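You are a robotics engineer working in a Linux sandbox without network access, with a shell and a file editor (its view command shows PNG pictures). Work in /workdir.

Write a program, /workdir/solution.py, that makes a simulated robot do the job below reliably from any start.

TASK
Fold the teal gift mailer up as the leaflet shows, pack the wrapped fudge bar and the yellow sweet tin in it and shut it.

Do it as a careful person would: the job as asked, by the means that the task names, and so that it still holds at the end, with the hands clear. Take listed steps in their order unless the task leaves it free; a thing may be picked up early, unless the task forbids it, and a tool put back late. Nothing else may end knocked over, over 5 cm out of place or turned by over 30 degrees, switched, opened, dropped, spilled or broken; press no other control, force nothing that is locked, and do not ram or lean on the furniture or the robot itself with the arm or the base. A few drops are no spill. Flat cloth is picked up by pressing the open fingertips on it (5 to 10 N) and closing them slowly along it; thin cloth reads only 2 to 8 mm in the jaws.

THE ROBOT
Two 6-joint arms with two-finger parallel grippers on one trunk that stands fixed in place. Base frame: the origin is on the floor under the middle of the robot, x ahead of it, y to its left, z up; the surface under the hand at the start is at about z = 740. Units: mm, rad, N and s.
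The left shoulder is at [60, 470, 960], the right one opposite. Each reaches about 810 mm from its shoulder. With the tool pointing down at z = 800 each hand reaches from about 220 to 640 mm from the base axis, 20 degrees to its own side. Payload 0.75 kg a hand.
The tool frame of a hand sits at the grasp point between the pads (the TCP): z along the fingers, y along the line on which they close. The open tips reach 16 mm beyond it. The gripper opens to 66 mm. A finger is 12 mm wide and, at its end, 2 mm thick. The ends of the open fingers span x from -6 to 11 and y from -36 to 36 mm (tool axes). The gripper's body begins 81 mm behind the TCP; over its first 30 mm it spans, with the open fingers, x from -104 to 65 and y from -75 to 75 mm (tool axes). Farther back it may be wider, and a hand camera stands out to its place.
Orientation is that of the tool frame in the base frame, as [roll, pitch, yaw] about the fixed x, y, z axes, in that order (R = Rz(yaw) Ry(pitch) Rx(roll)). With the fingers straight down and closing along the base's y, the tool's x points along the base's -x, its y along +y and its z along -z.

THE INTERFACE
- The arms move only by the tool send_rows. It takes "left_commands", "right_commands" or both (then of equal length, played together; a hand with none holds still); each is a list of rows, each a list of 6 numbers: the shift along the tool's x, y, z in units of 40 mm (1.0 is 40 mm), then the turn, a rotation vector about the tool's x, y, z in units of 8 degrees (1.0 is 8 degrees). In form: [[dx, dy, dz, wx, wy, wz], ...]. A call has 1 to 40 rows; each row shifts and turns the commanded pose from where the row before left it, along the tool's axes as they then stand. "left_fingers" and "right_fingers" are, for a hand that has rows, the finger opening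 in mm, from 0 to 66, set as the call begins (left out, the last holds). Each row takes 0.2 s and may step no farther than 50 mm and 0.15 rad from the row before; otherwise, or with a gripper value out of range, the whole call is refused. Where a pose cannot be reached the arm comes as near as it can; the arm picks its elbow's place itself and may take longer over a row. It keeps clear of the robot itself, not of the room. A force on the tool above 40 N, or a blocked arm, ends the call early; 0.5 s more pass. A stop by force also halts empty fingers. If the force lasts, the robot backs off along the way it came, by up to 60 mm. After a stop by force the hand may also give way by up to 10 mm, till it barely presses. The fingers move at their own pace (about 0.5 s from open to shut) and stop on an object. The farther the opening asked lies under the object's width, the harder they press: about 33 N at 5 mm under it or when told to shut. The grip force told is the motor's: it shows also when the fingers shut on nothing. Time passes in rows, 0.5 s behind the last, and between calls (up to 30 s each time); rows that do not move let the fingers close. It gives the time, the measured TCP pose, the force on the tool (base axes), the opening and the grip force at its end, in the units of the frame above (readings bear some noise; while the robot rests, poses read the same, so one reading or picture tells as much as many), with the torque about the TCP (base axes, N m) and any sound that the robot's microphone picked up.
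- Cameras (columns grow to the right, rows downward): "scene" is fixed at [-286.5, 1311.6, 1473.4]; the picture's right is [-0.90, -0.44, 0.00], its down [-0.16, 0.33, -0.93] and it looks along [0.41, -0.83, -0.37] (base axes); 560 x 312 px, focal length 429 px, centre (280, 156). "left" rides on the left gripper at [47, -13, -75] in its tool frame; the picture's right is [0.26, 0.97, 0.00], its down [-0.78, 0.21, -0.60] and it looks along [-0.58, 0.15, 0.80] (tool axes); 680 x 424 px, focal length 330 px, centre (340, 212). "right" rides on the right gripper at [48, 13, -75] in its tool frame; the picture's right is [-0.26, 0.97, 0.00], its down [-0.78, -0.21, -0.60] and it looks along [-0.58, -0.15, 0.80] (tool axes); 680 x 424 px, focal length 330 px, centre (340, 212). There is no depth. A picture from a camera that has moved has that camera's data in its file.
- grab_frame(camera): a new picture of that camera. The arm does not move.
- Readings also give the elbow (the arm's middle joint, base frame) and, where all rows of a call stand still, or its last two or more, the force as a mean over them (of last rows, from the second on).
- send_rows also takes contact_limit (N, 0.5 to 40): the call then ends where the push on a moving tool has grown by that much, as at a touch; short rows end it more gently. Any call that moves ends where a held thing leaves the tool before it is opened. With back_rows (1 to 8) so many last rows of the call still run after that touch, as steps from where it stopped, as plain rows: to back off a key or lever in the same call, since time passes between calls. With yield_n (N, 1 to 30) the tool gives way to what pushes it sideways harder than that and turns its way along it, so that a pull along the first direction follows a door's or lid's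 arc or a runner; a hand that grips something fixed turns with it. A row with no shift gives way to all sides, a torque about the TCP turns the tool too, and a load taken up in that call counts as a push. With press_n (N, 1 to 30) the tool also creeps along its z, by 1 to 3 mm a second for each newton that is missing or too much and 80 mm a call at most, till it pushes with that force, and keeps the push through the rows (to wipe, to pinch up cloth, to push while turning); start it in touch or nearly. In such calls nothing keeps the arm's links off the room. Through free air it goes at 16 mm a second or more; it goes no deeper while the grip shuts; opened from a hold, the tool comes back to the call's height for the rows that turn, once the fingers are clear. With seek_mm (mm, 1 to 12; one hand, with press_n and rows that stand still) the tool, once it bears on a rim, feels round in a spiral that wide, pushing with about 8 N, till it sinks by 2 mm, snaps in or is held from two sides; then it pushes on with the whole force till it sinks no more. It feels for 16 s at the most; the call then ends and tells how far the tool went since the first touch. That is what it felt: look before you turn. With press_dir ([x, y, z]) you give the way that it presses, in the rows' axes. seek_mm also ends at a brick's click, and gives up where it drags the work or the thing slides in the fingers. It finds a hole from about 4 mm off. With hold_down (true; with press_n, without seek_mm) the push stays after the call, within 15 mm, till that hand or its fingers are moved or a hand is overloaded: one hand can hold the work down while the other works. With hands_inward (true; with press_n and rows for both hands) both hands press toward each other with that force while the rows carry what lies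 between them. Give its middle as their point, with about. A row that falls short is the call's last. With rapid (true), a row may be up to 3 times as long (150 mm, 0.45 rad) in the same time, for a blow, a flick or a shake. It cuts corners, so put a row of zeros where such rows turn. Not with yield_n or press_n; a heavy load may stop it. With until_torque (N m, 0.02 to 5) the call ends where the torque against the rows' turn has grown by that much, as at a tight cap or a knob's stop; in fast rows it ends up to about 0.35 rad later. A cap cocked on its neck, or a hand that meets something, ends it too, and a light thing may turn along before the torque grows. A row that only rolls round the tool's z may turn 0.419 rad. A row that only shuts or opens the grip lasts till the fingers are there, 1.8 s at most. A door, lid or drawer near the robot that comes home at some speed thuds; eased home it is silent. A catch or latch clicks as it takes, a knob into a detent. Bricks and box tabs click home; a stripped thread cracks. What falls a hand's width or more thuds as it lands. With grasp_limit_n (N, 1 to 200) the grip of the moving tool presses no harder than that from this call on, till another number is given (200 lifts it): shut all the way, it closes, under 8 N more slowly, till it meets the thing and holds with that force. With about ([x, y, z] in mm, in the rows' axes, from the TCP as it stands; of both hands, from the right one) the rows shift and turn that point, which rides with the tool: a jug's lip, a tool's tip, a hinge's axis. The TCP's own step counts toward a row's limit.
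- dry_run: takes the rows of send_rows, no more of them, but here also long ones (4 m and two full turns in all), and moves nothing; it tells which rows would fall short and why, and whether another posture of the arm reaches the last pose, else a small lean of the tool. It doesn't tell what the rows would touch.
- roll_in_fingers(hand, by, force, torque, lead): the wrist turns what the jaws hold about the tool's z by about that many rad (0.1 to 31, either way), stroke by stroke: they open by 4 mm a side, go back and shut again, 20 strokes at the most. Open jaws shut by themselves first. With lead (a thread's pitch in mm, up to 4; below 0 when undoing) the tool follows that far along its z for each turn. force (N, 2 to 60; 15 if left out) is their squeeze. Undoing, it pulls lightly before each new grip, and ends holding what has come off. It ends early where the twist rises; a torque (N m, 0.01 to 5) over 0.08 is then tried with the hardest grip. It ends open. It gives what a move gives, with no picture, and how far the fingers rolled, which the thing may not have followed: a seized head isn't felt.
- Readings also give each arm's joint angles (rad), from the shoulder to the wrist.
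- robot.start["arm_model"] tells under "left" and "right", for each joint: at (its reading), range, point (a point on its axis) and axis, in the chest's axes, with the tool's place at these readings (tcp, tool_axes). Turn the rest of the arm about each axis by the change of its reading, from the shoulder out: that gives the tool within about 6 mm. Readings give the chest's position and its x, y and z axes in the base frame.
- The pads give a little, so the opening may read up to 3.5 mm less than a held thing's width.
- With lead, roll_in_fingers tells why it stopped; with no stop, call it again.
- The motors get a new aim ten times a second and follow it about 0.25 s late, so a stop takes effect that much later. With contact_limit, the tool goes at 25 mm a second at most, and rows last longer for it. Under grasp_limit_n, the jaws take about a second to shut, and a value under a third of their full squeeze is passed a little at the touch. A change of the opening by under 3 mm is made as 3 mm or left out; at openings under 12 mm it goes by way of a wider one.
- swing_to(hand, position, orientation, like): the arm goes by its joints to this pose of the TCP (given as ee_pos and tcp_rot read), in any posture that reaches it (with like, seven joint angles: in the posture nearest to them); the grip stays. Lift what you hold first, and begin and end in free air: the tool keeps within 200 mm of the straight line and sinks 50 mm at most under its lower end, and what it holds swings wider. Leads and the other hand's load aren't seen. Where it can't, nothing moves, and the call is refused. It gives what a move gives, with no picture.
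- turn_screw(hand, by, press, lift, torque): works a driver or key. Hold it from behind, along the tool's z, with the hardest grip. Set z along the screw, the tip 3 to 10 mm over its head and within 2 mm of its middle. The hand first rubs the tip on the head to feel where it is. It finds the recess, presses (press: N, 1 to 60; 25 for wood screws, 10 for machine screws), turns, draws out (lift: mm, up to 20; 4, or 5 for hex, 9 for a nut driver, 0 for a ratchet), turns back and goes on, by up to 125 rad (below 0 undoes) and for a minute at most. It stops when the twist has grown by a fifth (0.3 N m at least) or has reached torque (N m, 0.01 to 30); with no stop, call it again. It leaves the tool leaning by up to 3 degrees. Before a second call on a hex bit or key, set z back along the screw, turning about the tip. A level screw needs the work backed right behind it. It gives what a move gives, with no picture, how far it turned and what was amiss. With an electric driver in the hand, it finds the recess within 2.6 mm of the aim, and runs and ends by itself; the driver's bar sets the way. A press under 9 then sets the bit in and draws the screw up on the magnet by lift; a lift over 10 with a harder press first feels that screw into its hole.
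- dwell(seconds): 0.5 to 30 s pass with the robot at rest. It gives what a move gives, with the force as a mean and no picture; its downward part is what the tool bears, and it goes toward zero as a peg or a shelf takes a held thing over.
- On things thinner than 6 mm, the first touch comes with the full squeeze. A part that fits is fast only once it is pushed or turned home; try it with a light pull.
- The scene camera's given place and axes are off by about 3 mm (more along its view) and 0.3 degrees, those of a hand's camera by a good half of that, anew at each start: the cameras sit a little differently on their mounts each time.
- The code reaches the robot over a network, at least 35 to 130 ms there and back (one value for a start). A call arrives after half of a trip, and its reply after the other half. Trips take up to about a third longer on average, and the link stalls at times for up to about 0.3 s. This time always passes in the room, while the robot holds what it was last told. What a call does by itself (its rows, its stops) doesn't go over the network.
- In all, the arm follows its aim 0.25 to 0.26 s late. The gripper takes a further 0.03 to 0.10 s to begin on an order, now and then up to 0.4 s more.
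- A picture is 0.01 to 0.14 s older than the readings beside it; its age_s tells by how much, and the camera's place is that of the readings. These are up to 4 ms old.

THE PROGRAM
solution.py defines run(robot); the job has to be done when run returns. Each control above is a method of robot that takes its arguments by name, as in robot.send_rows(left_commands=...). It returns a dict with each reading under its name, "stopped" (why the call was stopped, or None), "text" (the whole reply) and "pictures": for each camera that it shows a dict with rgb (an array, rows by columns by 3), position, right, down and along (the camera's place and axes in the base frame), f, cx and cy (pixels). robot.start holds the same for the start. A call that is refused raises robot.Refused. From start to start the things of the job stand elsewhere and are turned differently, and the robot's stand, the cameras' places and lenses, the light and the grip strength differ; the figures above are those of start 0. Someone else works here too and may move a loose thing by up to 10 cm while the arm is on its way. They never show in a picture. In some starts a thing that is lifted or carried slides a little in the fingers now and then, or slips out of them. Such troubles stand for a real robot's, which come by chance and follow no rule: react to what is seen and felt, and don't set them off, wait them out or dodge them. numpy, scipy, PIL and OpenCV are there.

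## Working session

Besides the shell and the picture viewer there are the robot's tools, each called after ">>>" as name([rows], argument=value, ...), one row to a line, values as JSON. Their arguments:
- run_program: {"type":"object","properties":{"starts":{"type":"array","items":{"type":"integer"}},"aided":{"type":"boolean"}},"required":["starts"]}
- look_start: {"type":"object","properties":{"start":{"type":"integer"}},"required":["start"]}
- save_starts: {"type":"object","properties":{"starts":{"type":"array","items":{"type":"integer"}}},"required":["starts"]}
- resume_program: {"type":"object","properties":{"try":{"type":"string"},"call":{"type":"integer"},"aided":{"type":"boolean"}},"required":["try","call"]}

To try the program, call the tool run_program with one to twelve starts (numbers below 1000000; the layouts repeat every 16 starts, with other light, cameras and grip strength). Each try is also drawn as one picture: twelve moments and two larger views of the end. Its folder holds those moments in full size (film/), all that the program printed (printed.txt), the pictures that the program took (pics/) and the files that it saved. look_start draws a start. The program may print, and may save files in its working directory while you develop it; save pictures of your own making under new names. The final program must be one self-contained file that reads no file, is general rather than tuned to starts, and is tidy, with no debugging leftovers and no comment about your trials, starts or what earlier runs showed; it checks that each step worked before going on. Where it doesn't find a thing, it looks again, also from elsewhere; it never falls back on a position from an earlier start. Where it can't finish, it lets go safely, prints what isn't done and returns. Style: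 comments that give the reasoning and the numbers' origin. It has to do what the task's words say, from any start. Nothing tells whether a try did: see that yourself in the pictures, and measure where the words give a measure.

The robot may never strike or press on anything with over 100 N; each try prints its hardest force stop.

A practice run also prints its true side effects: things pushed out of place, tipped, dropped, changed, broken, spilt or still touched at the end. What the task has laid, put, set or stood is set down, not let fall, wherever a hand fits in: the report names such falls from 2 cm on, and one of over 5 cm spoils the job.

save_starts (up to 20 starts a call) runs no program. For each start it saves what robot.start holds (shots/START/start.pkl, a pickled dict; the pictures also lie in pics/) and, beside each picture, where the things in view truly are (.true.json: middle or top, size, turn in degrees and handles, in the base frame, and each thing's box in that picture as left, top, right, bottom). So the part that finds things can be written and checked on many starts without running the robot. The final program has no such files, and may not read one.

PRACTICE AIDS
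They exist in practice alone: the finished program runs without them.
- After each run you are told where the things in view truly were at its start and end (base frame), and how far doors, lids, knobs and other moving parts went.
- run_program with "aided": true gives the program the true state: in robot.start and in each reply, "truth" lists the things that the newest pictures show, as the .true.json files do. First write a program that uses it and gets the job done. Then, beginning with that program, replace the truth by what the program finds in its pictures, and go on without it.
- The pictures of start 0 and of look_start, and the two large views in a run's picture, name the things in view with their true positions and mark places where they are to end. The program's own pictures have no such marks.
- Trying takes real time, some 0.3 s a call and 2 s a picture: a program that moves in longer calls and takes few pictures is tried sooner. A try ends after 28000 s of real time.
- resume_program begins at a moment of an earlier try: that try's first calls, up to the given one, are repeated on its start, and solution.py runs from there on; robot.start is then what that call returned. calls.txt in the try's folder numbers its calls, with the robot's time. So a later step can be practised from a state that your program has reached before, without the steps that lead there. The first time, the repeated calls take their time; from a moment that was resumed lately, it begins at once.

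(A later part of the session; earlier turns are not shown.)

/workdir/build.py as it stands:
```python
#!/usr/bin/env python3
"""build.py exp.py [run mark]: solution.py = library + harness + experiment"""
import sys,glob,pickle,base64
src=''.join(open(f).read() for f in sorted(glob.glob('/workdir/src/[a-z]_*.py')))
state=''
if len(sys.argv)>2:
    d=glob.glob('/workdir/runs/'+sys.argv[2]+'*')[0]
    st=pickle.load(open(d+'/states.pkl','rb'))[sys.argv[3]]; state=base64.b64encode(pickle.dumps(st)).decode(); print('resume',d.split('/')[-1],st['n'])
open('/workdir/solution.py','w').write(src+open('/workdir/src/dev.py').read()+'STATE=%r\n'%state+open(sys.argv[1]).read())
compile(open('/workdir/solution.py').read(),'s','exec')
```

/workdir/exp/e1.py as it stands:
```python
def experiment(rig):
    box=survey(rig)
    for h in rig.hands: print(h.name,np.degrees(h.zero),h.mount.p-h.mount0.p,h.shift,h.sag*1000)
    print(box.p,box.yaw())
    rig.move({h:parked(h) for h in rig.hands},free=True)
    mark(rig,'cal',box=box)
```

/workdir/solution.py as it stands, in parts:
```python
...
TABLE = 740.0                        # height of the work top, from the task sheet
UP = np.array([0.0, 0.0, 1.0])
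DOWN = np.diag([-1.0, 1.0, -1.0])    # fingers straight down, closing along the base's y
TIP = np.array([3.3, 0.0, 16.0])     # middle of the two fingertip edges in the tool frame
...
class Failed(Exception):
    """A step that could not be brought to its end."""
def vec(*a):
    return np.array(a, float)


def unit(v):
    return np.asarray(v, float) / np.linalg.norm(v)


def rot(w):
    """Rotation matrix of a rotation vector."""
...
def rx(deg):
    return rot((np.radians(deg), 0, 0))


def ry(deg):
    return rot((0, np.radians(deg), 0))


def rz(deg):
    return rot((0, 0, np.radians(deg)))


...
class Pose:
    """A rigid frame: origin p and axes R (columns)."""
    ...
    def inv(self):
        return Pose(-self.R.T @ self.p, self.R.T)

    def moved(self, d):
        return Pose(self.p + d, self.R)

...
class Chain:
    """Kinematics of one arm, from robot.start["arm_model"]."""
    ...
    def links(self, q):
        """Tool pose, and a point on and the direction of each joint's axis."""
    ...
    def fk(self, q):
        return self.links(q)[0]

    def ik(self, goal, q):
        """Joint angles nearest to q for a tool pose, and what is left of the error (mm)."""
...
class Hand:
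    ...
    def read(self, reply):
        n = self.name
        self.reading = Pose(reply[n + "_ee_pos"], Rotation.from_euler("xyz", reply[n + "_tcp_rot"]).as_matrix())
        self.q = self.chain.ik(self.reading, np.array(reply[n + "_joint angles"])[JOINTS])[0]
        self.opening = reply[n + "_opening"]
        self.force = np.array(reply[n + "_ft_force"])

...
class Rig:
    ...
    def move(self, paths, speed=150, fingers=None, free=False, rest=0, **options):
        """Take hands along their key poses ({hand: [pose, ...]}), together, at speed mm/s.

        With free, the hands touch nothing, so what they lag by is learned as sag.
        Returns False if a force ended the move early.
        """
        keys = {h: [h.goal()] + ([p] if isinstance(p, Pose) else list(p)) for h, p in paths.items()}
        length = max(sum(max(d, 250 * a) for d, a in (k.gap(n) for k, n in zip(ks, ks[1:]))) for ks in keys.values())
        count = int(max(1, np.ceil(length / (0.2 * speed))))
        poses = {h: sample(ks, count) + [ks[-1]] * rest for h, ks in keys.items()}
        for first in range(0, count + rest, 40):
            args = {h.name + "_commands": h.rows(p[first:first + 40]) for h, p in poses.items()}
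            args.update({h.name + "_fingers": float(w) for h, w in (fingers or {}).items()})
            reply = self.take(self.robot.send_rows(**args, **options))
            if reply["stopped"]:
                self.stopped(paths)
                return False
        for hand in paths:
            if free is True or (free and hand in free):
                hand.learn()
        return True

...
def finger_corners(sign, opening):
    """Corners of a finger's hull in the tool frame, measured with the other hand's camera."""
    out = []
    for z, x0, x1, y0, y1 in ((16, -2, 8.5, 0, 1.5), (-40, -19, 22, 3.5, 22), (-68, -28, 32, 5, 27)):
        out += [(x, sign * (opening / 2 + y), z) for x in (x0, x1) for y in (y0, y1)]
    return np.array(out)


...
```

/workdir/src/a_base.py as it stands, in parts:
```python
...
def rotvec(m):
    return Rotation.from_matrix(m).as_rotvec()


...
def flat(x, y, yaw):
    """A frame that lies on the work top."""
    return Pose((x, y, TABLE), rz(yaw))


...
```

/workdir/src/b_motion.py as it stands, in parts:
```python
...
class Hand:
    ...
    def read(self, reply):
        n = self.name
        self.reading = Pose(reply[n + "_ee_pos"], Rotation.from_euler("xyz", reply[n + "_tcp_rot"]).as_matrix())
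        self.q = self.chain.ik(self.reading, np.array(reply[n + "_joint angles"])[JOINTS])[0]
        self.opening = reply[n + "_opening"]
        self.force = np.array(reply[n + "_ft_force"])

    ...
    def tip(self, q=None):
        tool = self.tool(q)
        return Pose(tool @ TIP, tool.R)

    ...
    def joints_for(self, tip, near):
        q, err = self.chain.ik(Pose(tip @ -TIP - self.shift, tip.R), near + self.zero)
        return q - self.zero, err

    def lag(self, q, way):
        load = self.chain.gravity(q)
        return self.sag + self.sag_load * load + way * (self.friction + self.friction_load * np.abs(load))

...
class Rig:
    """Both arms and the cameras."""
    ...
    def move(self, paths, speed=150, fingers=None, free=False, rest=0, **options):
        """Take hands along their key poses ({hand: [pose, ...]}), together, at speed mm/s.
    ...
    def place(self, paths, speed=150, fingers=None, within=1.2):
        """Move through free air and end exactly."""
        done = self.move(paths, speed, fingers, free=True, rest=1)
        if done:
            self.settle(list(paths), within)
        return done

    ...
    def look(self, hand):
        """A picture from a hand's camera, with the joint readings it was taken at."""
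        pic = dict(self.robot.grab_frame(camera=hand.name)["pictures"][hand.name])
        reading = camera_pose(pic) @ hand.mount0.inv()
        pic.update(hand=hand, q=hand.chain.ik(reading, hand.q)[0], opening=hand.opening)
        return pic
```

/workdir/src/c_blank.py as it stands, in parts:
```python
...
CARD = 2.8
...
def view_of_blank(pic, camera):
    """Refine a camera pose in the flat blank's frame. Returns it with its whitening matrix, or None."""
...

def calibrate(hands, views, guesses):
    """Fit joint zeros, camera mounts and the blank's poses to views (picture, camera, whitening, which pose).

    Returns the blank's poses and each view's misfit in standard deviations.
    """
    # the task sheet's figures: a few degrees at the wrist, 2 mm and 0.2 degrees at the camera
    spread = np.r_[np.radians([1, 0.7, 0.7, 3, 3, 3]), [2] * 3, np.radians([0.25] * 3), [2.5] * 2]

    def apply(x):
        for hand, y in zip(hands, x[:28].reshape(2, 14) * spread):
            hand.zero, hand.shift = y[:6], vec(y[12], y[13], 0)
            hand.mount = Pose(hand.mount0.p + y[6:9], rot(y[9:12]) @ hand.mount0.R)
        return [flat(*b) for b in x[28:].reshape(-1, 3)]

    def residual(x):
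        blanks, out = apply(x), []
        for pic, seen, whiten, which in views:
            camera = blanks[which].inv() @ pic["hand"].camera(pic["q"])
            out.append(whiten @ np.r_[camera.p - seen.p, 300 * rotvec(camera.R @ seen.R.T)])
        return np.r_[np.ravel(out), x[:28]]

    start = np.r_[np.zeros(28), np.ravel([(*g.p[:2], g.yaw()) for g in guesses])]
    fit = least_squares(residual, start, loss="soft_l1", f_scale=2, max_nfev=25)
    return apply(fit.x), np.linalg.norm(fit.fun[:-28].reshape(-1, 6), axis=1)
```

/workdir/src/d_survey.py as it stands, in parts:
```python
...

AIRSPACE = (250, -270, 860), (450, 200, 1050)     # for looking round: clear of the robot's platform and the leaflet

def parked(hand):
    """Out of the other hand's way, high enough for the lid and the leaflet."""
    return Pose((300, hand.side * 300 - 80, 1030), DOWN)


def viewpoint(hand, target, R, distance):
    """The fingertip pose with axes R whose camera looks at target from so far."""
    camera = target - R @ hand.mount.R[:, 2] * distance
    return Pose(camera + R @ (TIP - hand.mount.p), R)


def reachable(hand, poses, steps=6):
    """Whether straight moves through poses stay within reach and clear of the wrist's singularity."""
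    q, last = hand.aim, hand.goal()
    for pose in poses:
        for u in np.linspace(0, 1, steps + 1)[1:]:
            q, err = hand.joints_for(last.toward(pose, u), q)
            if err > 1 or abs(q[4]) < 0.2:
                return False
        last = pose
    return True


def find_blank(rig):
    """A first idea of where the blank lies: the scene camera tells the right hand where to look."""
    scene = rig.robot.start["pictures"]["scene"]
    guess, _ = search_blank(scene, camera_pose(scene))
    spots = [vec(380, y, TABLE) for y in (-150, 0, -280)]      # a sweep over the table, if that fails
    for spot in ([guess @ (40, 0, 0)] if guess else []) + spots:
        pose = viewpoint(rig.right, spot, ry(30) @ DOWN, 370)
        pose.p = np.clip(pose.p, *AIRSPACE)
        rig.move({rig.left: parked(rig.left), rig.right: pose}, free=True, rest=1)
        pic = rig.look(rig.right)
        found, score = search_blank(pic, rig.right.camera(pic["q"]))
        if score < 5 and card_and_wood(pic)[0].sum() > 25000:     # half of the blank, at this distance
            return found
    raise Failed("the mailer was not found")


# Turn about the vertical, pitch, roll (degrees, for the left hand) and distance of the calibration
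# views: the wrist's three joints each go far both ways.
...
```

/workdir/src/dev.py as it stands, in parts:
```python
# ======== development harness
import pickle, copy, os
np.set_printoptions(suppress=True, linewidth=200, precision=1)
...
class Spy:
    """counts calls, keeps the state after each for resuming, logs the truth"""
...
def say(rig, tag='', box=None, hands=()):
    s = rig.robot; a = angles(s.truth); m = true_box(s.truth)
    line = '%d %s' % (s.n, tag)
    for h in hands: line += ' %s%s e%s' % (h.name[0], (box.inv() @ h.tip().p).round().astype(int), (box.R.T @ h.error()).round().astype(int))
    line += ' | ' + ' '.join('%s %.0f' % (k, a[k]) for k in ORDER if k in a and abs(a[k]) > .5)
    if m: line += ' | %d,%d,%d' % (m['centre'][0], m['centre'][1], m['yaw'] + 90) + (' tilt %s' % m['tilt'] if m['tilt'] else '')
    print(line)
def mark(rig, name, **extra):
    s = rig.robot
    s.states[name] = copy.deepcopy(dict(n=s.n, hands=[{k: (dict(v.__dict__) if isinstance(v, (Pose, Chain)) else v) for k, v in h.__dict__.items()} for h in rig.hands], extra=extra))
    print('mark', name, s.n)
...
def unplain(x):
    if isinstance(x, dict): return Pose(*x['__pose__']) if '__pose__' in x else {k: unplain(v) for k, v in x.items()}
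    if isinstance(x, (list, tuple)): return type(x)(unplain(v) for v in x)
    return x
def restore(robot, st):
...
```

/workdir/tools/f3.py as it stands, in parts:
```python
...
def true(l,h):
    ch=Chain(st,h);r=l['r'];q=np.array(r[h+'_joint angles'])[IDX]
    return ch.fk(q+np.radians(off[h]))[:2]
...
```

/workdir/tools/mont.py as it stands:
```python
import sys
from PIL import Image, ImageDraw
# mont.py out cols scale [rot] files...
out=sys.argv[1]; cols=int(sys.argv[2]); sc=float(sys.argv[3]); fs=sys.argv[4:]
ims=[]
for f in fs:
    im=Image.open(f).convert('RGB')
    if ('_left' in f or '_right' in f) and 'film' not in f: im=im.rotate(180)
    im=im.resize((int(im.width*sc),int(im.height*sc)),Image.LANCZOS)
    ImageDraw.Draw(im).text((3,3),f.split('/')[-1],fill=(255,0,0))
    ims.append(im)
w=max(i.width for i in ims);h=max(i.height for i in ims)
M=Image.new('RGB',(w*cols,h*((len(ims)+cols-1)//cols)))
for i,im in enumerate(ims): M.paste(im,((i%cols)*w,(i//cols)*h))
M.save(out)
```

>>> run_program(starts=[3], aided=true)

```text
start 3: the program ran to its end; ended at 32 s after 21 calls; force stops 0; side effects: none; picture: runs/006_start3/film.png
truly, at the start (base frame, mm): teal gift mailer middle [379.0, -180.0, 741.0], turned -81.0 degrees; wrapped fudge bar middle [359.0, 131.0, 749.0], turned -33.0 degrees; teal gift mailer inside top [382.0, -179.0, 743.0], turned -81.0 degrees; yellow sweet tin middle [540.0, 78.0, 749.0], turned 23.0 degrees; teal gift mailer left inner wall middle [349.0, 4.0, 741.0], turned to 0.0 degrees (shut 90.0, open 0.0); teal gift mailer left wall top middle [354.0, -29.0, 741.0], turned to 0.0 degrees (shut 90.0, open 0.0); teal gift mailer front wall middle [296.0, -193.0, 741.0], turned to 0.0 degrees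 (shut 90.0, open 0.0); teal gift mailer back wall middle [462.0, -167.0, 741.0], turned to -0.0 degrees (shut 90.0, open 0.0); teal gift mailer left outer wall middle [360.0, -63.0, 741.0], turned to -0.0 degrees (shut 90.0, open 0.0); teal gift mailer left back ear middle [443.0, -60.0, 741.0], turned to 0.0 degrees (shut 90.0, open 0.0); teal gift mailer right outer wall middle [397.0, -298.0, 741.0], turned to -0.0 degrees (shut 90.0, open 0.0); teal gift mailer right front ear middle [314.0, -300.0, 741.0], turned to -0.0 degrees (shut 90.0, open 0.0); teal gift mailer right back ear middle [477.0, -274.0, 741.0], turned to 0.0 degrees (shut 90.0, open 0.0); teal gift mailer left front ear middle [280.0, -86.0, 741.0], turned to -0.0 degrees (shut 90.0, open 0.0); teal gift mailer right wall top middle [403.0, -331.0, 741.0], turned to 0.0 degrees (shut 90.0, open 0.0); teal gift mailer left lid wing middle [527.0, -56.0, 741.0], turned to 0.0 degrees (shut 90.0, open 0.0)
truly, at the end (base frame, mm): teal gift mailer middle [379.0, -180.0, 741.0], turned -81.0 degrees; wrapped fudge bar middle [359.0, 131.0, 749.0], turned -33.0 degrees; teal gift mailer inside top [382.0, -179.0, 743.0], turned -81.0 degrees; yellow sweet tin middle [540.0, 78.0, 749.0], turned 23.0 degrees; teal gift mailer right front ear middle [314.0, -300.0, 741.0], turned to -0.0 degrees (shut 90.0, open 0.0); teal gift mailer right inner wall middle [408.0, -364.0, 741.0], turned to 0.0 degrees (shut 90.0, open 0.0); teal gift mailer right wall top middle [403.0, -331.0, 741.0], turned to 0.0 degrees (shut 90.0, open 0.0); teal gift mailer right outer wall middle [397.0, -298.0, 741.0], turned to -0.0 degrees (shut 90.0, open 0.0); teal gift mailer front wall middle [296.0, -193.0, 741.0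], turned to 0.0 degrees (shut 90.0, open 0.0); teal gift mailer right back ear middle [477.0, -274.0, 741.0], turned to 0.0 degrees (shut 90.0, open 0.0); teal gift mailer left inner wall middle [349.0, 4.0, 741.0], turned to 0.0 degrees (shut 90.0, open 0.0); teal gift mailer left wall top middle [354.0, -29.0, 741.0], turned to 0.0 degrees (shut 90.0, open 0.0); teal gift mailer back wall middle [462.0, -167.0, 741.0], turned to -0.0 degrees (shut 90.0, open 0.0); leaflet middle [605.0, -574.0, 873.0], turned -90.0 degrees; teal gift mailer left outer wall middle [360.0, -63.0, 741.0], turned to -0.0 degrees (shut 90.0, open 0.0); teal gift mailer right lid wing middle [559.0, -252.0, 741.0], turned to 0.0 degrees (shut 90.0, open 0.0)
truly, parts that move: teal gift mailer left inner wall turns from 90 (shut) to 0 (open) degrees: 0 at the start, 0 to 0 on the way, 0 at the end; teal gift mailer left wall top turns from 90 (shut) to 0 (open) degrees: 0 at the start, 0 to 0 on the way, 0 at the end; teal gift mailer front wall turns from 90 (shut) to 0 (open) degrees: 0 at the start, 0 to 0 on the way, 0 at the end; teal gift mailer back wall turns from 90 (shut) to 0 (open) degrees: -0 at the start, -0 to -0 on the way, -0 at the end; teal gift mailer left outer wall turns from 90 (shut) to 0 (open) degrees: -0 at the start, -0 to -0 on the way, -0 at the end; teal gift mailer left back ear turns from 90 (shut) to 0 (open) degrees: 0 at the start, 0 to 0 on the way, 0 at the end; teal gift mailer right outer wall turns from 90 (shut) to 0 (open) degrees: -0 at the start, -0 to -0 on the way, -0 at the end; teal gift mailer right front ear turns from 90 (shut) to 0 (open) degrees: -0 at the start, -0 to -0 on the way, -0 at the end
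calibration 8 [2.6 1.6 2.4 2.3 3.3 2.8 2.2 2. ]
left [ 0.9 -0.5  1.4  0.1 -4.1  7.4] [ 3.8  4.2 -1.6] [-5.8  8.3  0. ] [-1.6 10.  21.3 11.1 -5.6 -5.3]
right [ 3.4  0.1 -0.1 -3.6 -0.6  1.4] [-1.8 -0.6 -1.7] [-3.3  3.7  0. ] [ 5.3  7.1 13.  -7.7  1.2  7.7]
[ 365.6 -166.4  740. ] 11.796263834397323
mark cal 21
```

```bash
cd /workdir; python3 - <<'E'
s=open('src/d_survey.py').read()
a=s.index('def reachable');b=s.index('def find_blank')
s=s[:a]+s[b:]
a=s.index('# Turn about the vertical')
s=s[:a]+'''def plan_views(hand, target, count):
    """Joint angles of the views of target that together tell the most about the arm's errors."""
    options = []
    for yaw in range(-105, 106, 30):
        for pitch in (-25, 0, 25, 50):
            for roll in (-40, -15, 15, 40):
                R = rz(yaw) @ ry(pitch) @ rx(roll) @ DOWN
                pose = viewpoint(hand, target, R, 270)
                pose.p = np.clip(pose.p, *AIRSPACE)
                camera = Pose(pose @ -TIP, R) @ hand.mount
                sight = (target - camera.p) @ camera.R
                if sight[2] < 0.95 * np.linalg.norm(sight) or unit(target - camera.p)[2] > -0.62:
                    continue
                q, err = hand.solve(pose)
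                wrist = hand.chain.links(q)[1][4]
                if err < 0.5 and q[2] > 0.35 and q[4] > 0.4 and abs(q[5]) < 2.6 and wrist[2] > 950:
                    options.append((q, view_jacobian(hand, q, target)))
    knowledge, chosen = np.eye(14), []
    while options and len(chosen) < count:
        best = max(range(len(options)), key=lambda i: np.linalg.slogdet(knowledge + options[i][1].T @ options[i][1])[1])
        q, jac = options.pop(best)
        knowledge += jac.T @ jac
        chosen.append(q)
    tour = [hand.aim]
    while chosen:
        tour.append(chosen.pop(int(np.argmin([np.abs(q - tour[-1]).max() for q in chosen]))))
    return tour[1:]


def view_jacobian(hand, q, target):
    """How each of an arm's errors shifts (mm) and turns (0.3 degrees) the target in the camera's eyes."""
    tool, points, axes = hand.chain.links(q)
    eye, none = tool @ hand.mount.p, np.zeros(3)
    columns = [np.r_[np.cross(a, target - p), a] for p, a in zip(points, axes)]
    columns += [np.r_[a, none] for a in tool.R.T] + [np.r_[np.cross(a, target - eye), a] for a in tool.R.T]
    columns += [np.r_[a, none] for a in np.eye(3)[:2]]
    return np.array(columns).T * ERROR_SPREAD * np.repeat([1, 200], 3)[:, None]


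def survey(rig):
    """Calibrate both arms on the flat blank and return its pose."""
    guesses, views = [find_blank(rig)], []
    for hand in (rig.right, rig.left):
        other = rig.other(hand)
        rig.move({other: other.arc(parked(other))}, 200, free=True)
        for q in plan_views(hand, guesses[-1] @ (35, 0, 0), 7):
            rig.move({hand: hand.arc(hand.tip(q), lowest=850)}, 200, free=True, rest=3)
            pic = rig.look(hand)
            view = view_of_blank(pic, guesses[-1].inv() @ hand.camera(pic["q"]))
            if view is None:
                continue
            views.append((pic, *view, len(guesses) - 1))
    blanks, errors = calibrate(rig.hands, views, guesses)
    print("calibration", len(views), errors.round(1))
    return blanks[-1]
'''
open('src/d_survey.py','w').write(s)
s=open('src/c_blank.py').read()
old=s[s.index("    # the task sheet's figures: a few"):s.index("    def apply(x)")]
s=s.replace(old,'').replace("reshape(2, 14) * spread","reshape(2, 14) * ERROR_SPREAD")
s=s.replace("def calibrate(",'''# Likely size of an arm's errors: six joint zeros, the camera's shift and turn on its mount (the
# task sheet's figures), and the shift of the arm's foot.
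ERROR_SPREAD = np.r_[np.radians([1, 0.7, 0.7, 3, 3, 3]), [2] * 3, np.radians([0.25] * 3), [2.5] * 2]


def calibrate(''')
open('src/c_blank.py','w').write(s)
s=open('src/b_motion.py').read()
s=s.replace("    def lag(self",'''    def solve(self, tip):
        """Joint readings for a pose, in the usual posture: elbow up, wrist bent downward."""
        wrist = tip @ (0, 0, -216) - self.chain.point[1]
        waist = -self.side * np.arctan2(wrist[1], wrist[0])
        seed = vec(waist, 0.4, 1.2, 0, 1.5, 0)
        start = self.chain.fk(seed)
        roll = (start.R.T @ tip.R)[:2, 0]
        seed[5] = np.arctan2(roll[1], roll[0]) * np.sign(start.R[:, 2] @ self.chain.links(seed)[2][5])
        return self.joints_for(tip, seed)

    def arc(self, tip, lowest=0):
        """Poses on the way to tip that turn each joint evenly, kept above a height."""
        q, err = self.solve(tip)
        if err > 3:
            raise Failed("the %s hand cannot reach %s" % (self.name, np.round(tip.p)))
        count = int(np.abs(q - self.aim).max() / 0.08) + 2
        poses = [self.tip(self.aim + (q - self.aim) * u) for u in np.linspace(0, 1, count)[1:-1]]
        return [p.moved(UP * max(0, lowest - p.p[2])) for p in poses] + [tip]

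    def lag(self''')
open('src/b_motion.py','w').write(s)
E
./build.py exp/e1.py; cat > tools/t2.py <<'E'
import sys,time,pickle; sys.path.insert(0,'/workdir')
from solution import *
for s,c in ((0,(450,-190)),(8,(360,-100))):
    st=pickle.load(open(f'/workdir/shots/{s}/start.pkl','rb'))
    class R: start=st
    rig=Rig(R)
    for h in rig.hands:
        t=time.time(); V=plan_views(h,vec(*c,740),7)
        print(s,h.name,time.time()-t,len(V)); 
        K=np.eye(14)+sum(view_jacobian(h,q,vec(*c,740)).T@view_jacobian(h,q,vec(*c,740)) for q in V)
        print((np.sqrt(np.diag(np.linalg.inv(K)))*ERROR_SPREAD*np.r_[[57]*6,1,1,1,57,57,57,1,1]))
        if s==0: print(np.array([np.r_[np.degrees(q),h.tip(q).p] for q in V]).round().astype(int).tolist())
E
python3 tools/t2.py
```

```text
0 left 0.6033904552459717 7
[0.1 0.3 0.3 0.2 0.1 0.3 0.8 0.7 1.3 0.1 0.1 0.2 1.7 1.4]
[[53, 50, 56, 39, 54, 20, 357, -106, 860], [52, 60, 34, 40, 59, 64, 384, -149, 891], [65, 49, 58, 12, 34, 72, 327, -164, 860], [62, 54, 46, 12, 35, 110, 373, -187, 891], [51, 66, 22, 35, 51, 121, 450, -164, 908], [50, 50, 61, 68, 35, 68, 421, -138, 899], [69, 43, 69, -43, 51, -13, 379, -56, 860]]
0 right 0.3102583885192871 7
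[0.2 0.1 0.2 0.1 0.1 0.3 0.6 0.6 0.7 0.1 0.1 0.2 1.  1.2]
[[23, 62, 31, 43, 119, 72, 450, -159, 899], [48, 61, 26, 1, 108, 93, 414, -69, 860], [51, 29, 83, -10, 56, 130, 416, -84, 870], [20, 5, 141, 121, 38, 5, 397, -222, 899], [21, 1, 133, 42, 37, -60, 344, -270, 860], [25, 55, 46, 7, 119, -79, 450, -270, 860], [69, 22, 120, -66, 71, -12, 353, -227, 875]]
8 left 0.5326426029205322 7
[0.1 0.2 0.2 0.1 0.1 0.3 0.6 0.6 0.9 0.1 0.1 0.2 1.5 1.1]
8 right 0.3325157165527344 7
[0.1 0.1 0.1 0.1 0.1 0.3 0.6 0.6 0.6 0.1 0.1 0.2 1.1 0.9]
```

```bash
cd /workdir; cat > src/e_work.py <<'E'


# ---------------------------------------------------------------- working on the mailer

def finger_at(point, R, sign, opening):
    """The pose that puts the tip of one finger (sign: its side along the tool's y) at a point."""
    return Pose(np.asarray(point, float) - R[:, 1] * sign * opening / 2, R)


def locate_flat(rig, hand, guess):
    """The flat blank's pose from one picture taken where the hand is."""
    pic = rig.look(hand)
    camera = hand.camera(pic["q"])
    view = view_of_blank(pic, guess.inv() @ camera)
    if view is None:
        return None
    seen, whiten = view

    def residual(x):
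        c = flat(*x).inv() @ camera
        return whiten @ np.r_[c.p - seen.p, 300 * rotvec(c.R @ seen.R.T)]

    return flat(*least_squares(residual, (*guess.p[:2], guess.yaw())).x)


def slide(rig, hand, box, goal, press=4.0):
    """Slide the mailer by pressing both open fingertips on its floor."""
    on = Pose((0, 0, CARD), DOWN)
    rig.place({hand: hand.arc(box @ on.moved(UP * 30))}, fingers={hand: 66})
    rig.move({hand: box @ on.moved(-UP * press)}, 40)
    rig.move({hand: goal @ on.moved(-UP * press)}, 50)
    rig.move({hand: goal @ on.moved(UP * 30)}, 40)
E
cat > exp/e2.py <<'E'
def experiment(rig):
    box=survey(rig); L,R=rig.hands
    for h in rig.hands: print(h.name,np.degrees(h.zero),h.mount.p-h.mount0.p,h.shift,h.sag*1000)
    print(box.p,box.yaw())
    rig.move({L:L.arc(parked(L))},free=True)
    mark(rig,'cal',box=box)
    goal=flat(375,-50,0)
    slide(rig,R,box,goal); say(rig,'slid',goal,[R])
    rig.move({R:viewpoint(R,goal@(30,0,0),ry(25)@DOWN,280)},free=True,rest=2)
    box=locate_flat(rig,R,goal); print(box.p,box.yaw())
    mark(rig,'slid',box=box)
    Rh=rx(50)@DOWN; o=30
    f=lambda y,z: box@finger_at((0,y,z),Rh,-1,o)
    hold=Pose((0,0,CARD),rx(-20)@rz(90)@DOWN)
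    rig.place({R:R.arc(f(-228,60)),L:L.arc(box@hold.moved(UP*80))},fingers={R:o,L:60})
    rig.place({R:f(-225,8),L:box@hold.moved(UP*8)},60)
    say(rig,'above',box,[L,R])
    rig.move({R:f(-225,-1.5),L:box@hold.moved(-UP*7)},20)
    rig.look(R); mark(rig,'edge',box=box)
    say(rig,'down',box,[L,R])
    for y in (-219,-215,-212,-209,-205,-200):
        rig.move({R:f(y,-1.5)},20); say(rig,'y%d'%y,box,[R]); print(R.force)
    rig.look(R)
    for z in (2,6,12,20):
        rig.move({R:f(-200,z)},20); say(rig,'z%d'%z,box,[R])
    rig.look(R); rig.look(L)
E
./build.py exp/e2.py
```

```text
(no output)
```

>>> run_program(starts=[8], aided=true)

```text
start 8: the program ran to its end; ended at 0 s after 0 calls; force stops 0; side effects: none; picture: runs/007_start8/film.png
truly, at the start (base frame, mm): teal gift mailer middle [327.0, -101.0, 741.0], turned -84.0 degrees; wrapped fudge bar middle [305.0, 221.0, 749.0], turned -18.0 degrees; teal gift mailer inside top [331.0, -100.0, 743.0], turned -84.0 degrees; yellow sweet tin middle [497.0, 180.0, 749.0], turned -5.0 degrees; teal gift mailer left inner wall middle [309.0, 84.0, 741.0], turned to 0.0 degrees (shut 90.0, open 0.0); teal gift mailer left wall top middle [312.0, 51.0, 741.0], turned to 0.0 degrees (shut 90.0, open 0.0); teal gift mailer left outer wall middle [315.0, 18.0, 741.0], turned to -0.0 degrees (shut 90.0, open 0.0); teal gift mailer left back ear middle [399.0, 16.0, 741.0], turned to 0.0 degrees (shut 90.0, open 0.0); teal gift mailer right outer wall middle [339.0, -219.0, 741.0], turned to -0.0 degrees (shut 90.0, open 0.0); teal gift mailer right front ear middle [256.0, -217.0, 741.0], turned to -0.0 degrees (shut 90.0, open 0.0); teal gift mailer front wall middle [244.0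, -109.0, 741.0], turned to 0.0 degrees (shut 90.0, open 0.0); teal gift mailer right wall top middle [343.0, -253.0, 741.0], turned to 0.0 degrees (shut 90.0, open 0.0); teal gift mailer right back ear middle [420.0, -200.0, 741.0], turned to 0.0 degrees (shut 90.0, open 0.0); teal gift mailer back wall middle [411.0, -92.0, 741.0], turned to -0.0 degrees (shut 90.0, open 0.0); teal gift mailer left lid wing middle [483.0, 15.0, 741.0], turned to 0.0 degrees (shut 90.0, open 0.0); teal gift mailer right inner wall middle [346.0, -286.0, 741.0], turned to 0.0 degrees (shut 90.0, open 0.0)
truly, at the end (base frame, mm): teal gift mailer middle [327.0, -101.0, 741.0], turned -84.0 degrees; wrapped fudge bar middle [305.0, 221.0, 749.0], turned -18.0 degrees; teal gift mailer inside top [331.0, -100.0, 743.0], turned -84.0 degrees; yellow sweet tin middle [497.0, 180.0, 749.0], turned -5.0 degrees; teal gift mailer left inner wall middle [309.0, 84.0, 741.0], turned to 0.0 degrees (shut 90.0, open 0.0); teal gift mailer left wall top middle [312.0, 51.0, 741.0], turned to 0.0 degrees (shut 90.0, open 0.0); teal gift mailer left outer wall middle [315.0, 18.0, 741.0], turned to -0.0 degrees (shut 90.0, open 0.0); teal gift mailer left back ear middle [399.0, 16.0, 741.0], turned to 0.0 degrees (shut 90.0, open 0.0); teal gift mailer right outer wall middle [339.0, -219.0, 741.0], turned to -0.0 degrees (shut 90.0, open 0.0); teal gift mailer right front ear middle [256.0, -217.0, 741.0], turned to -0.0 degrees (shut 90.0, open 0.0); teal gift mailer front wall middle [244.0, -109.0, 741.0], turned to 0.0 degrees (shut 90.0, open 0.0); teal gift mailer right wall top middle [343.0, -253.0, 741.0], turned to 0.0 degrees (shut 90.0, open 0.0); teal gift mailer right back ear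 middle [420.0, -200.0, 741.0], turned to 0.0 degrees (shut 90.0, open 0.0); teal gift mailer back wall middle [411.0, -92.0, 741.0], turned to -0.0 degrees (shut 90.0, open 0.0); teal gift mailer left lid wing middle [483.0, 15.0, 741.0], turned to 0.0 degrees (shut 90.0, open 0.0); teal gift mailer right inner wall middle [346.0, -286.0, 741.0], turned to 0.0 degrees (shut 90.0, open 0.0)
truly, parts that move: teal gift mailer left inner wall turns from 90 (shut) to 0 (open) degrees: 0 at the start, 0 to 0 on the way, 0 at the end; teal gift mailer left wall top turns from 90 (shut) to 0 (open) degrees: 0 at the start, 0 to 0 on the way, 0 at the end; teal gift mailer left outer wall turns from 90 (shut) to 0 (open) degrees: -0 at the start, -0 to -0 on the way, -0 at the end; teal gift mailer left back ear turns from 90 (shut) to 0 (open) degrees: 0 at the start, 0 to 0 on the way, 0 at the end; teal gift mailer right outer wall turns from 90 (shut) to 0 (open) degrees: -0 at the start, -0 to -0 on the way, -0 at the end; teal gift mailer right front ear turns from 90 (shut) to 0 (open) degrees: -0 at the start, -0 to -0 on the way, -0 at the end; teal gift mailer front wall turns from 90 (shut) to 0 (open) degrees: 0 at the start, 0 to 0 on the way, 0 at the end; teal gift mailer right wall top turns from 90 (shut) to 0 (open) degrees: 0 at the start, 0 to 0 on the way, 0 at the end
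last):
  File "solution.py", line 732, in run
    try: experiment(rig, **extra)
         ~~~~~~~~~~^^^^^^^^^^^^^^
  File "solution.py", line 738, in experiment
    box=survey(rig); L,R=rig.hands
  File "solution.py", line 616, in survey
    guesses, views = [find_blank(rig)], []
                      ~~~~~~~~~~^^^^^
  File "solution.py", line 567, in find_blank
    rig.move({rig.left: parked(rig.left), rig.right: pose}, free=True, rest=1)
    ~~~~~~~~^^^^^^^^^^^^^^^^^^^^^^^^^^^^^^^^^^^^^^^^^^^^^^^^^^^^^^^^^^^^^^^^^^
  File "solution.py", line 293, in move
    args = {h.name + "_commands": h.rows(p[first:first + 40]) for h, p in poses.items()}
                                  ~~~~~~^^^^^^^^^^^^^^^^^^^^^
  File "solution.py", line 225, in rows
    raise Failed("the %s hand cannot reach %s" % (self.name, np.round(pose.p)))
<run_path>.Failed: the right hand cannot reach [ 313.  -40. 1003.]
```

```bash
cd /workdir; d=$(ls -d runs/* | tail -1); head -12 $d/printed.txt
```

```text
last):
  File "solution.py", line 732, in run
    try: experiment(rig, **extra)
         ~~~~~~~~~~^^^^^^^^^^^^^^
  File "solution.py", line 738, in experiment
    box=survey(rig); L,R=rig.hands
  File "solution.py", line 616, in survey
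    guesses, views = [find_blank(rig)], []
                      ~~~~~~~~~~^^^^^
  File "solution.py", line 567, in find_blank
    rig.move({rig.left: parked(rig.left), rig.right: pose}, free=True, rest=1)
    ~~~~~~~~^^^^^^^^^^^^^^^^^^^^^^^^^^^^^^^^^^^^^^^^^^^^^^^^^^^^^^^^^^^^^^^^^^
```

```bash
cd /workdir; python3 - <<'E'
s=open('src/d_survey.py').read()
s=s.replace('''        pose = viewpoint(rig.right, spot, ry(30) @ DOWN, 370)
        pose.p = np.clip(pose.p, *AIRSPACE)
        rig.move({rig.left: parked(rig.left), rig.right: pose}, free=True, rest=1)
''','''        pose = overlook(rig.right, spot, 370)
        rig.move({rig.left: rig.left.arc(parked(rig.left)), rig.right: rig.right.arc(pose)}, free=True, rest=2)
''')
s=s.replace('''def find_blank''','''def overlook(hand, target, distance, yaw=0):
    """The steepest view of target that the arm reaches."""
    for pitch in (30, 20, 10, 0, -10, -20):
        pose = viewpoint(hand, target, rz(yaw) @ ry(pitch) @ DOWN, distance)
        pose.p = np.clip(pose.p, *AIRSPACE)
        q, err = hand.solve(pose)
        if err < 0.5 and q[2] > 0.3:
            break
    return hand.tip(q)


def find_blank''')
open('src/d_survey.py','w').write(s)
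s=open('exp/e2.py').read()
s=s.replace("rig.move({R:viewpoint(R,goal@(30,0,0),ry(25)@DOWN,280)},free=True,rest=2)","rig.move({R:R.arc(overlook(R,goal@(30,0,0),280))},free=True,rest=2)")
open('exp/e2.py','w').write(s)
E
cat > tools/mock.py <<'E'
"""kinematic dry run of solution.py: reach, joint limits, clearance of hands from table, platform and each other"""
import sys,pickle,json,os,io,contextlib; sys.path.insert(0,'/workdir')
import numpy as np, solution as S
from solution import *
from scipy.spatial import cKDTree
def boxpts(x,y,z,st=8):
    g=np.stack(np.meshgrid(*[np.linspace(a,b,max(2,int((b-a)/st)+1)) for a,b in (x,y,z)],indexing='ij'),-1)
    m=np.ones(g.shape[:3],bool); m[1:-1,1:-1,1:-1]=False; return g[m]
def hand_points(side,opening):
    P={}
    f=[]
    for sg in (1,-1):
        c=finger_corners(sg,opening).reshape(3,4,3)
        for a,b in ((0,1),(1,2)):
            for u in np.linspace(0,1,12):
                q=c[a]*(1-u)+c[b]*u
                for v in np.linspace(0,1,5):
                    for w in (0,.5,1): f.append((q[0]*(1-v)+q[2]*v)*(1-w)+(q[1]*(1-v)+q[3]*v)*w)
    P['fingers']=np.array(f)
    P['rail']=np.vstack([boxpts((-30,22),(-75,75),(-112,-81)),boxpts((-25,25),(-opening/2-27,opening/2+27),(-85,-66)),boxpts((-30,25),(-35,35),(-180,-112))])
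    P['d405']=np.vstack([boxpts((-104,-58),(-22,22),(-135,-84)),boxpts((-60,-30),(-15,15),(-135,-105))])
    P['cam']=np.vstack([boxpts((42,65),(-side*13-12,-side*13+12),(-98,-74)),boxpts((20,45),(-side*13-4,-side*13+4),(-96,-86))])
    P['wrist']=boxpts((-25,25),(-25,25),(-235,-180))
    return P
class Mock:
    Refused=Exception
    def __init__(s,start):
        s.start=start; s.ch={h:Chain(start,h) for h in ('left','right')}; s.q={h:s.ch[h].at.copy() for h in s.ch}; s.cmd={h:s.ch[h].tool for h in s.ch}; s.op={h:66 for h in s.ch}; s.t=0; s.n=0; s.hands=None; s.trace=[]
    def reply(s):
        r=dict(stopped=None,text='',t=s.t)
        for h in s.ch:
            T=s.ch[h].fk(s.q[h]); r.update({h+'_ee_pos':T.p,h+'_tcp_rot':Rotation.from_matrix(T.R).as_euler('xyz'),h+'_joint angles':np.insert(s.q[h],2,0),h+'_opening':s.op[h],h+'_ft_force':[0,0,0],h+'_grip_force':0})
        return r
    def send_rows(s,**k):
        s.n+=1; n=max(len(k.get(h+'_commands',[])) for h in s.ch); warn={}
        for i in range(n):
            pts={}
            for h in s.ch:
                s.op[h]=k.get(h+'_fingers',s.op[h])
                if h+'_commands' in k:
                    r=np.array(k[h+'_commands'][i]); s.cmd[h]=s.cmd[h]@Pose(r[:3]*40,rot(r[3:]*np.radians(8))); q,e=s.ch[h].ik(s.cmd[h],s.q[h])
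                    if e>2: warn[h+' short']=round(e)
                    if np.abs(q-s.q[h]).max()>.45: warn[h+' jump']=round(np.abs(q-s.q[h]).max(),2)
                    if abs(q[4])<.15: warn[h+' singular']=round(q[4],2)
                    if q[2]<.2: warn[h+' stretched']=round(q[2],2)
                    s.q[h]=q
                H=getattr(s.hands,h) if s.hands else None
                T=H.tool(s.q[h]) if H else s.ch[h].fk(s.q[h]); P=hand_points(1 if h=='left' else -1,s.op[h]); L=s.ch[h].links(s.q[h])[1]
                W={a:T@b for a,b in P.items()}; W['fore']=(np.linspace(L[2],L[4],20)[:,None]+np.vstack([np.eye(3),-np.eye(3)])*25).reshape(-1,3)
                for a,p in W.items():
                    if a!='fingers' and p[:,2].min()<TABLE+8: warn[h+' '+a+' table']=min(warn.get(h+' '+a+' table',99),round(p[:,2].min()-TABLE))
                    d=np.maximum(p[:,0]-165,np.maximum(p[:,2]-835,770-p[:,2])).min()
                    if d<10: warn[h+' '+a+' platform']=min(warn.get(h+' '+a+' platform',99),round(d))
                pts[h]=np.vstack(list(W.values()))
            d=cKDTree(pts['left']).query(pts['right'],distance_upper_bound=40)[0].min()
            if d<15: warn['hands']=min(warn.get('hands',99),round(d))
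            s.t+=.2
        s.t+=.55
        if warn: print('   !! call',s.n,warn)
        return s.reply()
    def grab_frame(s,camera):
        s.n+=1; pic=dict(s.start['pictures'][camera])
        if camera!='scene':
            h=getattr(s.hands,camera); c=s.ch[camera].fk(s.q[camera])@h.mount0; pic.update(position=c.p,right=c.R[:,0],down=c.R[:,1],along=c.R[:,2])
        return dict(stopped=None,text='',pictures={camera:pic})
def main(n):
    st=pickle.load(open(f'/workdir/shots/{n}/start.pkl','rb')); m=Mock(st)
    t=[t for t in json.load(open(f'/workdir/shots/{n}/pics/000_scene.true.json'))['things'] if t['name']=='teal gift mailer'][0]
    S.survey=lambda rig: flat(*t['centre'][:2],t['yaw']+90)
    S.locate_flat=lambda rig,hand,guess: (rig.look(hand),guess)[1]
    S.MOCK=True
    if S.STATE:
        import base64; rig,extra=restore(m,unplain(pickle.loads(base64.b64decode(S.STATE)))); m.n=rig.robot.n
        for h in rig.hands: m.q[h.name]=h.aim.copy(); m.cmd[h.name]=h.command=h.chain.fk(h.aim); m.op[h.name]=h.opening; h.q=h.aim.copy()
    else: rig,extra=Rig(Spy(m)),{}
    for h in rig.hands: h.sag*=0;h.sag_load*=0;h.friction*=0;h.friction_load*=0
    m.hands=rig
    S.say=lambda rig,tag='',*a,**k: print(rig.robot.n,tag,end='; ')
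    S.experiment(rig,**extra); print('\nmock time %.0f s, %d calls'%(m.t,m.n))
if __name__=='__main__': main(int(sys.argv[1]))
E
sed -i 's/^import pickle, copy, os/import pickle, copy, os\nMOCK = False/' src/dev.py; ./build.py exp/e2.py; python3 tools/mock.py 8 2>&1 | grep -v '^\[' | tail
```

```text
mark slid 7
9 above; mark edge 11
11 down; 12 y-219; [0 0 0]
13 y-215; [0 0 0]
14 y-212; [0 0 0]
15 y-209; [0 0 0]
16 y-205; [0 0 0]
17 y-200; [0 0 0]
19 z2; 20 z6; 21 z12; 22 z20; 
mock time 27 s, 24 calls
```

>>> run_program(starts=[8], aided=true)

```text
start 8: the program ran to its end; ended at 105 s after 62 calls; force stops 0; side effects: giftbox is still touched; giftbox right inner is still touched; picture: runs/008_start8/film.png
truly, at the start (base frame, mm): teal gift mailer middle [327.0, -101.0, 741.0], turned -84.0 degrees; wrapped fudge bar middle [305.0, 221.0, 749.0], turned -18.0 degrees; teal gift mailer inside top [331.0, -100.0, 743.0], turned -84.0 degrees; yellow sweet tin middle [497.0, 180.0, 749.0], turned -5.0 degrees; teal gift mailer left inner wall middle [309.0, 84.0, 741.0], turned to 0.0 degrees (shut 90.0, open 0.0); teal gift mailer left wall top middle [312.0, 51.0, 741.0], turned to 0.0 degrees (shut 90.0, open 0.0); teal gift mailer left outer wall middle [315.0, 18.0, 741.0], turned to -0.0 degrees (shut 90.0, open 0.0); teal gift mailer left back ear middle [399.0, 16.0, 741.0], turned to 0.0 degrees (shut 90.0, open 0.0); teal gift mailer right outer wall middle [339.0, -219.0, 741.0], turned to -0.0 degrees (shut 90.0, open 0.0); teal gift mailer right front ear middle [256.0, -217.0, 741.0], turned to -0.0 degrees (shut 90.0, open 0.0); teal gift mailer front wall middle [244.0, -109.0, 741.0], turned to 0.0 degrees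 (shut 90.0, open 0.0); teal gift mailer right wall top middle [343.0, -253.0, 741.0], turned to 0.0 degrees (shut 90.0, open 0.0); teal gift mailer right back ear middle [420.0, -200.0, 741.0], turned to 0.0 degrees (shut 90.0, open 0.0); teal gift mailer back wall middle [411.0, -92.0, 741.0], turned to -0.0 degrees (shut 90.0, open 0.0); teal gift mailer left lid wing middle [483.0, 15.0, 741.0], turned to 0.0 degrees (shut 90.0, open 0.0); teal gift mailer right inner wall middle [346.0, -286.0, 741.0], turned to 0.0 degrees (shut 90.0, open 0.0)
truly, at the end (base frame, mm): teal gift mailer middle [371.0, -56.0, 741.0], turned -86.0 degrees; wrapped fudge bar middle [305.0, 221.0, 749.0], turned -18.0 degrees; teal gift mailer inside top [375.0, -56.0, 743.0], turned -86.0 degrees; yellow sweet tin middle [497.0, 180.0, 749.0], turned -5.0 degrees; teal gift mailer right inner wall middle [385.0, -241.0, 750.0], turned to 6.8 degrees (shut 90.0, open 0.0); teal gift mailer right wall top middle [383.0, -208.0, 742.0], turned to 6.8 degrees (shut 90.0, open 0.0); teal gift mailer back wall middle [455.0, -49.0, 741.0], turned to -0.0 degrees (shut 90.0, open 0.0); teal gift mailer front wall middle [287.0, -62.0, 742.0], turned to 0.1 degrees (shut 90.0, open 0.0); teal gift mailer right outer wall middle [380.0, -175.0, 742.0], turned to 0.1 degrees (shut 90.0, open 0.0); teal gift mailer left outer wall middle [361.0, 63.0, 742.0], turned to 0.0 degrees (shut 90.0, open 0.0); teal gift mailer left back ear middle [445.0, 59.0, 742.0], turned to 0.1 degrees (shut 90.0, open 0.0); teal gift mailer right back ear middle [461.0, -158.0, 742.0], turned to 0.0 degrees (shut 90.0, open 0.0); teal gift mailer left front ear middle [280.0, 46.0, 742.0], turned to 0.0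 degrees (shut 90.0, open 0.0); teal gift mailer left wall top middle [359.0, 97.0, 742.0], turned to 0.0 degrees (shut 90.0, open 0.0); teal gift mailer lid middle [537.0, -43.0, 742.0], turned to 0.0 degrees (shut 90.0, open 0.0); teal gift mailer left inner wall middle [356.0, 130.0, 742.0], turned to 0.0 degrees (shut 90.0, open 0.0)
truly, parts that move: teal gift mailer left inner wall turns from 90 (shut) to 0 (open) degrees: 0 at the start, 0 to 0 on the way, 0 at the end; teal gift mailer left wall top turns from 90 (shut) to 0 (open) degrees: 0 at the start, 0 to 0 on the way, 0 at the end; teal gift mailer left outer wall turns from 90 (shut) to 0 (open) degrees: -0 at the start, -0 to 0.1 on the way, 0 at the end; teal gift mailer left back ear turns from 90 (shut) to 0 (open) degrees: 0 at the start, 0 to 0.1 on the way, 0.1 at the end; teal gift mailer right outer wall turns from 90 (shut) to 0 (open) degrees: -0 at the start, -0 to 0.1 on the way, 0.1 at the end; teal gift mailer right front ear turns from 90 (shut) to 0 (open) degrees: -0 at the start, -0 to -0 on the way, 0 at the end; teal gift mailer front wall turns from 90 (shut) to 0 (open) degrees: 0 at the start, 0 to 0.1 on the way, 0.1 at the end; teal gift mailer right wall top turns from 90 (shut) to 0 (open) degrees: 0 at the start, 0 to 6.8 on the way, 6.8 at the end
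calibration 14 [3.1 2.8 2.  2.2 1.5 1.8 2.9 3.3 2.5 2.5 2.1 3.8 2.6 2.1]
left [-0.6 -0.4  0.6  3.  -0.5 -0.3] [ 0.3 -0.4 -3.3] [0.  2.5 0. ] [  1.1   9.1  11.6  15.2  -4.3 -10.5]
right [-0.5 -0.1 -0.1  1.3  1.8 -2.6] [-0.6  0.5 -0.1] [-0.  -2.5  0. ] [ -19.7   -4.7  -10.9 -169.9   41.4   25.3]
[ 323.8 -102.3  740. ] 5.448028265790944
mark cal 33
40 slid r[ 3 -1 33] e[ 3 -1  0] |  | 368,-59,3
[363.9 -60.7 740. ] 2.4835132464074556
mark slid 42
47 above l[ 1  0 10] e[1 0 0] r[   0 -216   19] e[ 0 -1  0] |  | 368,-59,3
mark edge 49
49 down l[ 5 -4  5] e[ 5 -4  9] r[   1 -216   14] e[ 1 -1  4] |  | 370,-62,3
50 y-219 r[   3 -215   14] e[ 3 -6  4] |  | 370,-63,3
[-11.1 -10.1  18.9]
51 y-215 r[   5 -214   14] e[ 5 -8  4] |  | 370,-63,3
[ -6.8 -13.5  20. ]
52 y-212 r[   7 -212   14] e[  7 -10   4] |  | 370,-63,3
[ -6.8 -12.3  18.1]
53 y-209 r[   8 -211   14] e[  8 -11   4] |  | 370,-63,3
[ -8.6 -13.1  18. ]
54 y-205 r[  14 -208   14] e[ 14 -13   4] |  | 370,-61,3
[-2.6 -9.7 12.6]
55 y-200 r[  16 -205   14] e[ 16 -15   4] |  | 371,-58,4
[ -1.5 -11.2  11.3]
57 z2 r[  13 -203   15] e[ 13 -13   1] |  | 371,-57,4
58 z6 r[  11 -202   17] e[ 11 -12  -1] |  | 371,-56,4
59 z12 r[  10 -202   22] e[ 10 -11  -1] | rT 3 rI 3 | 371,-56,4
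60 z20 r[  10 -200   31] e[ 10 -10  -1] | rT 7 rI 7 | 371,-56,4
```

```bash
cd /workdir; d=$(ls -d runs/* | tail -1); head -12 $d/printed.txt;  python3 tools/mont.py v/a.png 2 1 $(ls $d/pics/*.png | tail -4)
```

```text
calibration 14 [3.1 2.8 2.  2.2 1.5 1.8 2.9 3.3 2.5 2.5 2.1 3.8 2.6 2.1]
left [-0.6 -0.4  0.6  3.  -0.5 -0.3] [ 0.3 -0.4 -3.3] [0.  2.5 0. ] [  1.1   9.1  11.6  15.2  -4.3 -10.5]
right [-0.5 -0.1 -0.1  1.3  1.8 -2.6] [-0.6  0.5 -0.1] [-0.  -2.5  0. ] [ -19.7   -4.7  -10.9 -169.9   41.4   25.3]
[ 323.8 -102.3  740. ] 5.448028265790944
mark cal 33
40 slid r[ 3 -1 33] e[ 3 -1  0] |  | 368,-59,3
[363.9 -60.7 740. ] 2.4835132464074556
mark slid 42
47 above l[ 1  0 10] e[1 0 0] r[   0 -216   19] e[ 0 -1  0] |  | 368,-59,3
mark edge 49
49 down l[ 5 -4  5] e[ 5 -4  9] r[   1 -216   14] e[ 1 -1  4] |  | 370,-62,3
50 y-219 r[   3 -215   14] e[ 3 -6  4] |  | 370,-63,3
```

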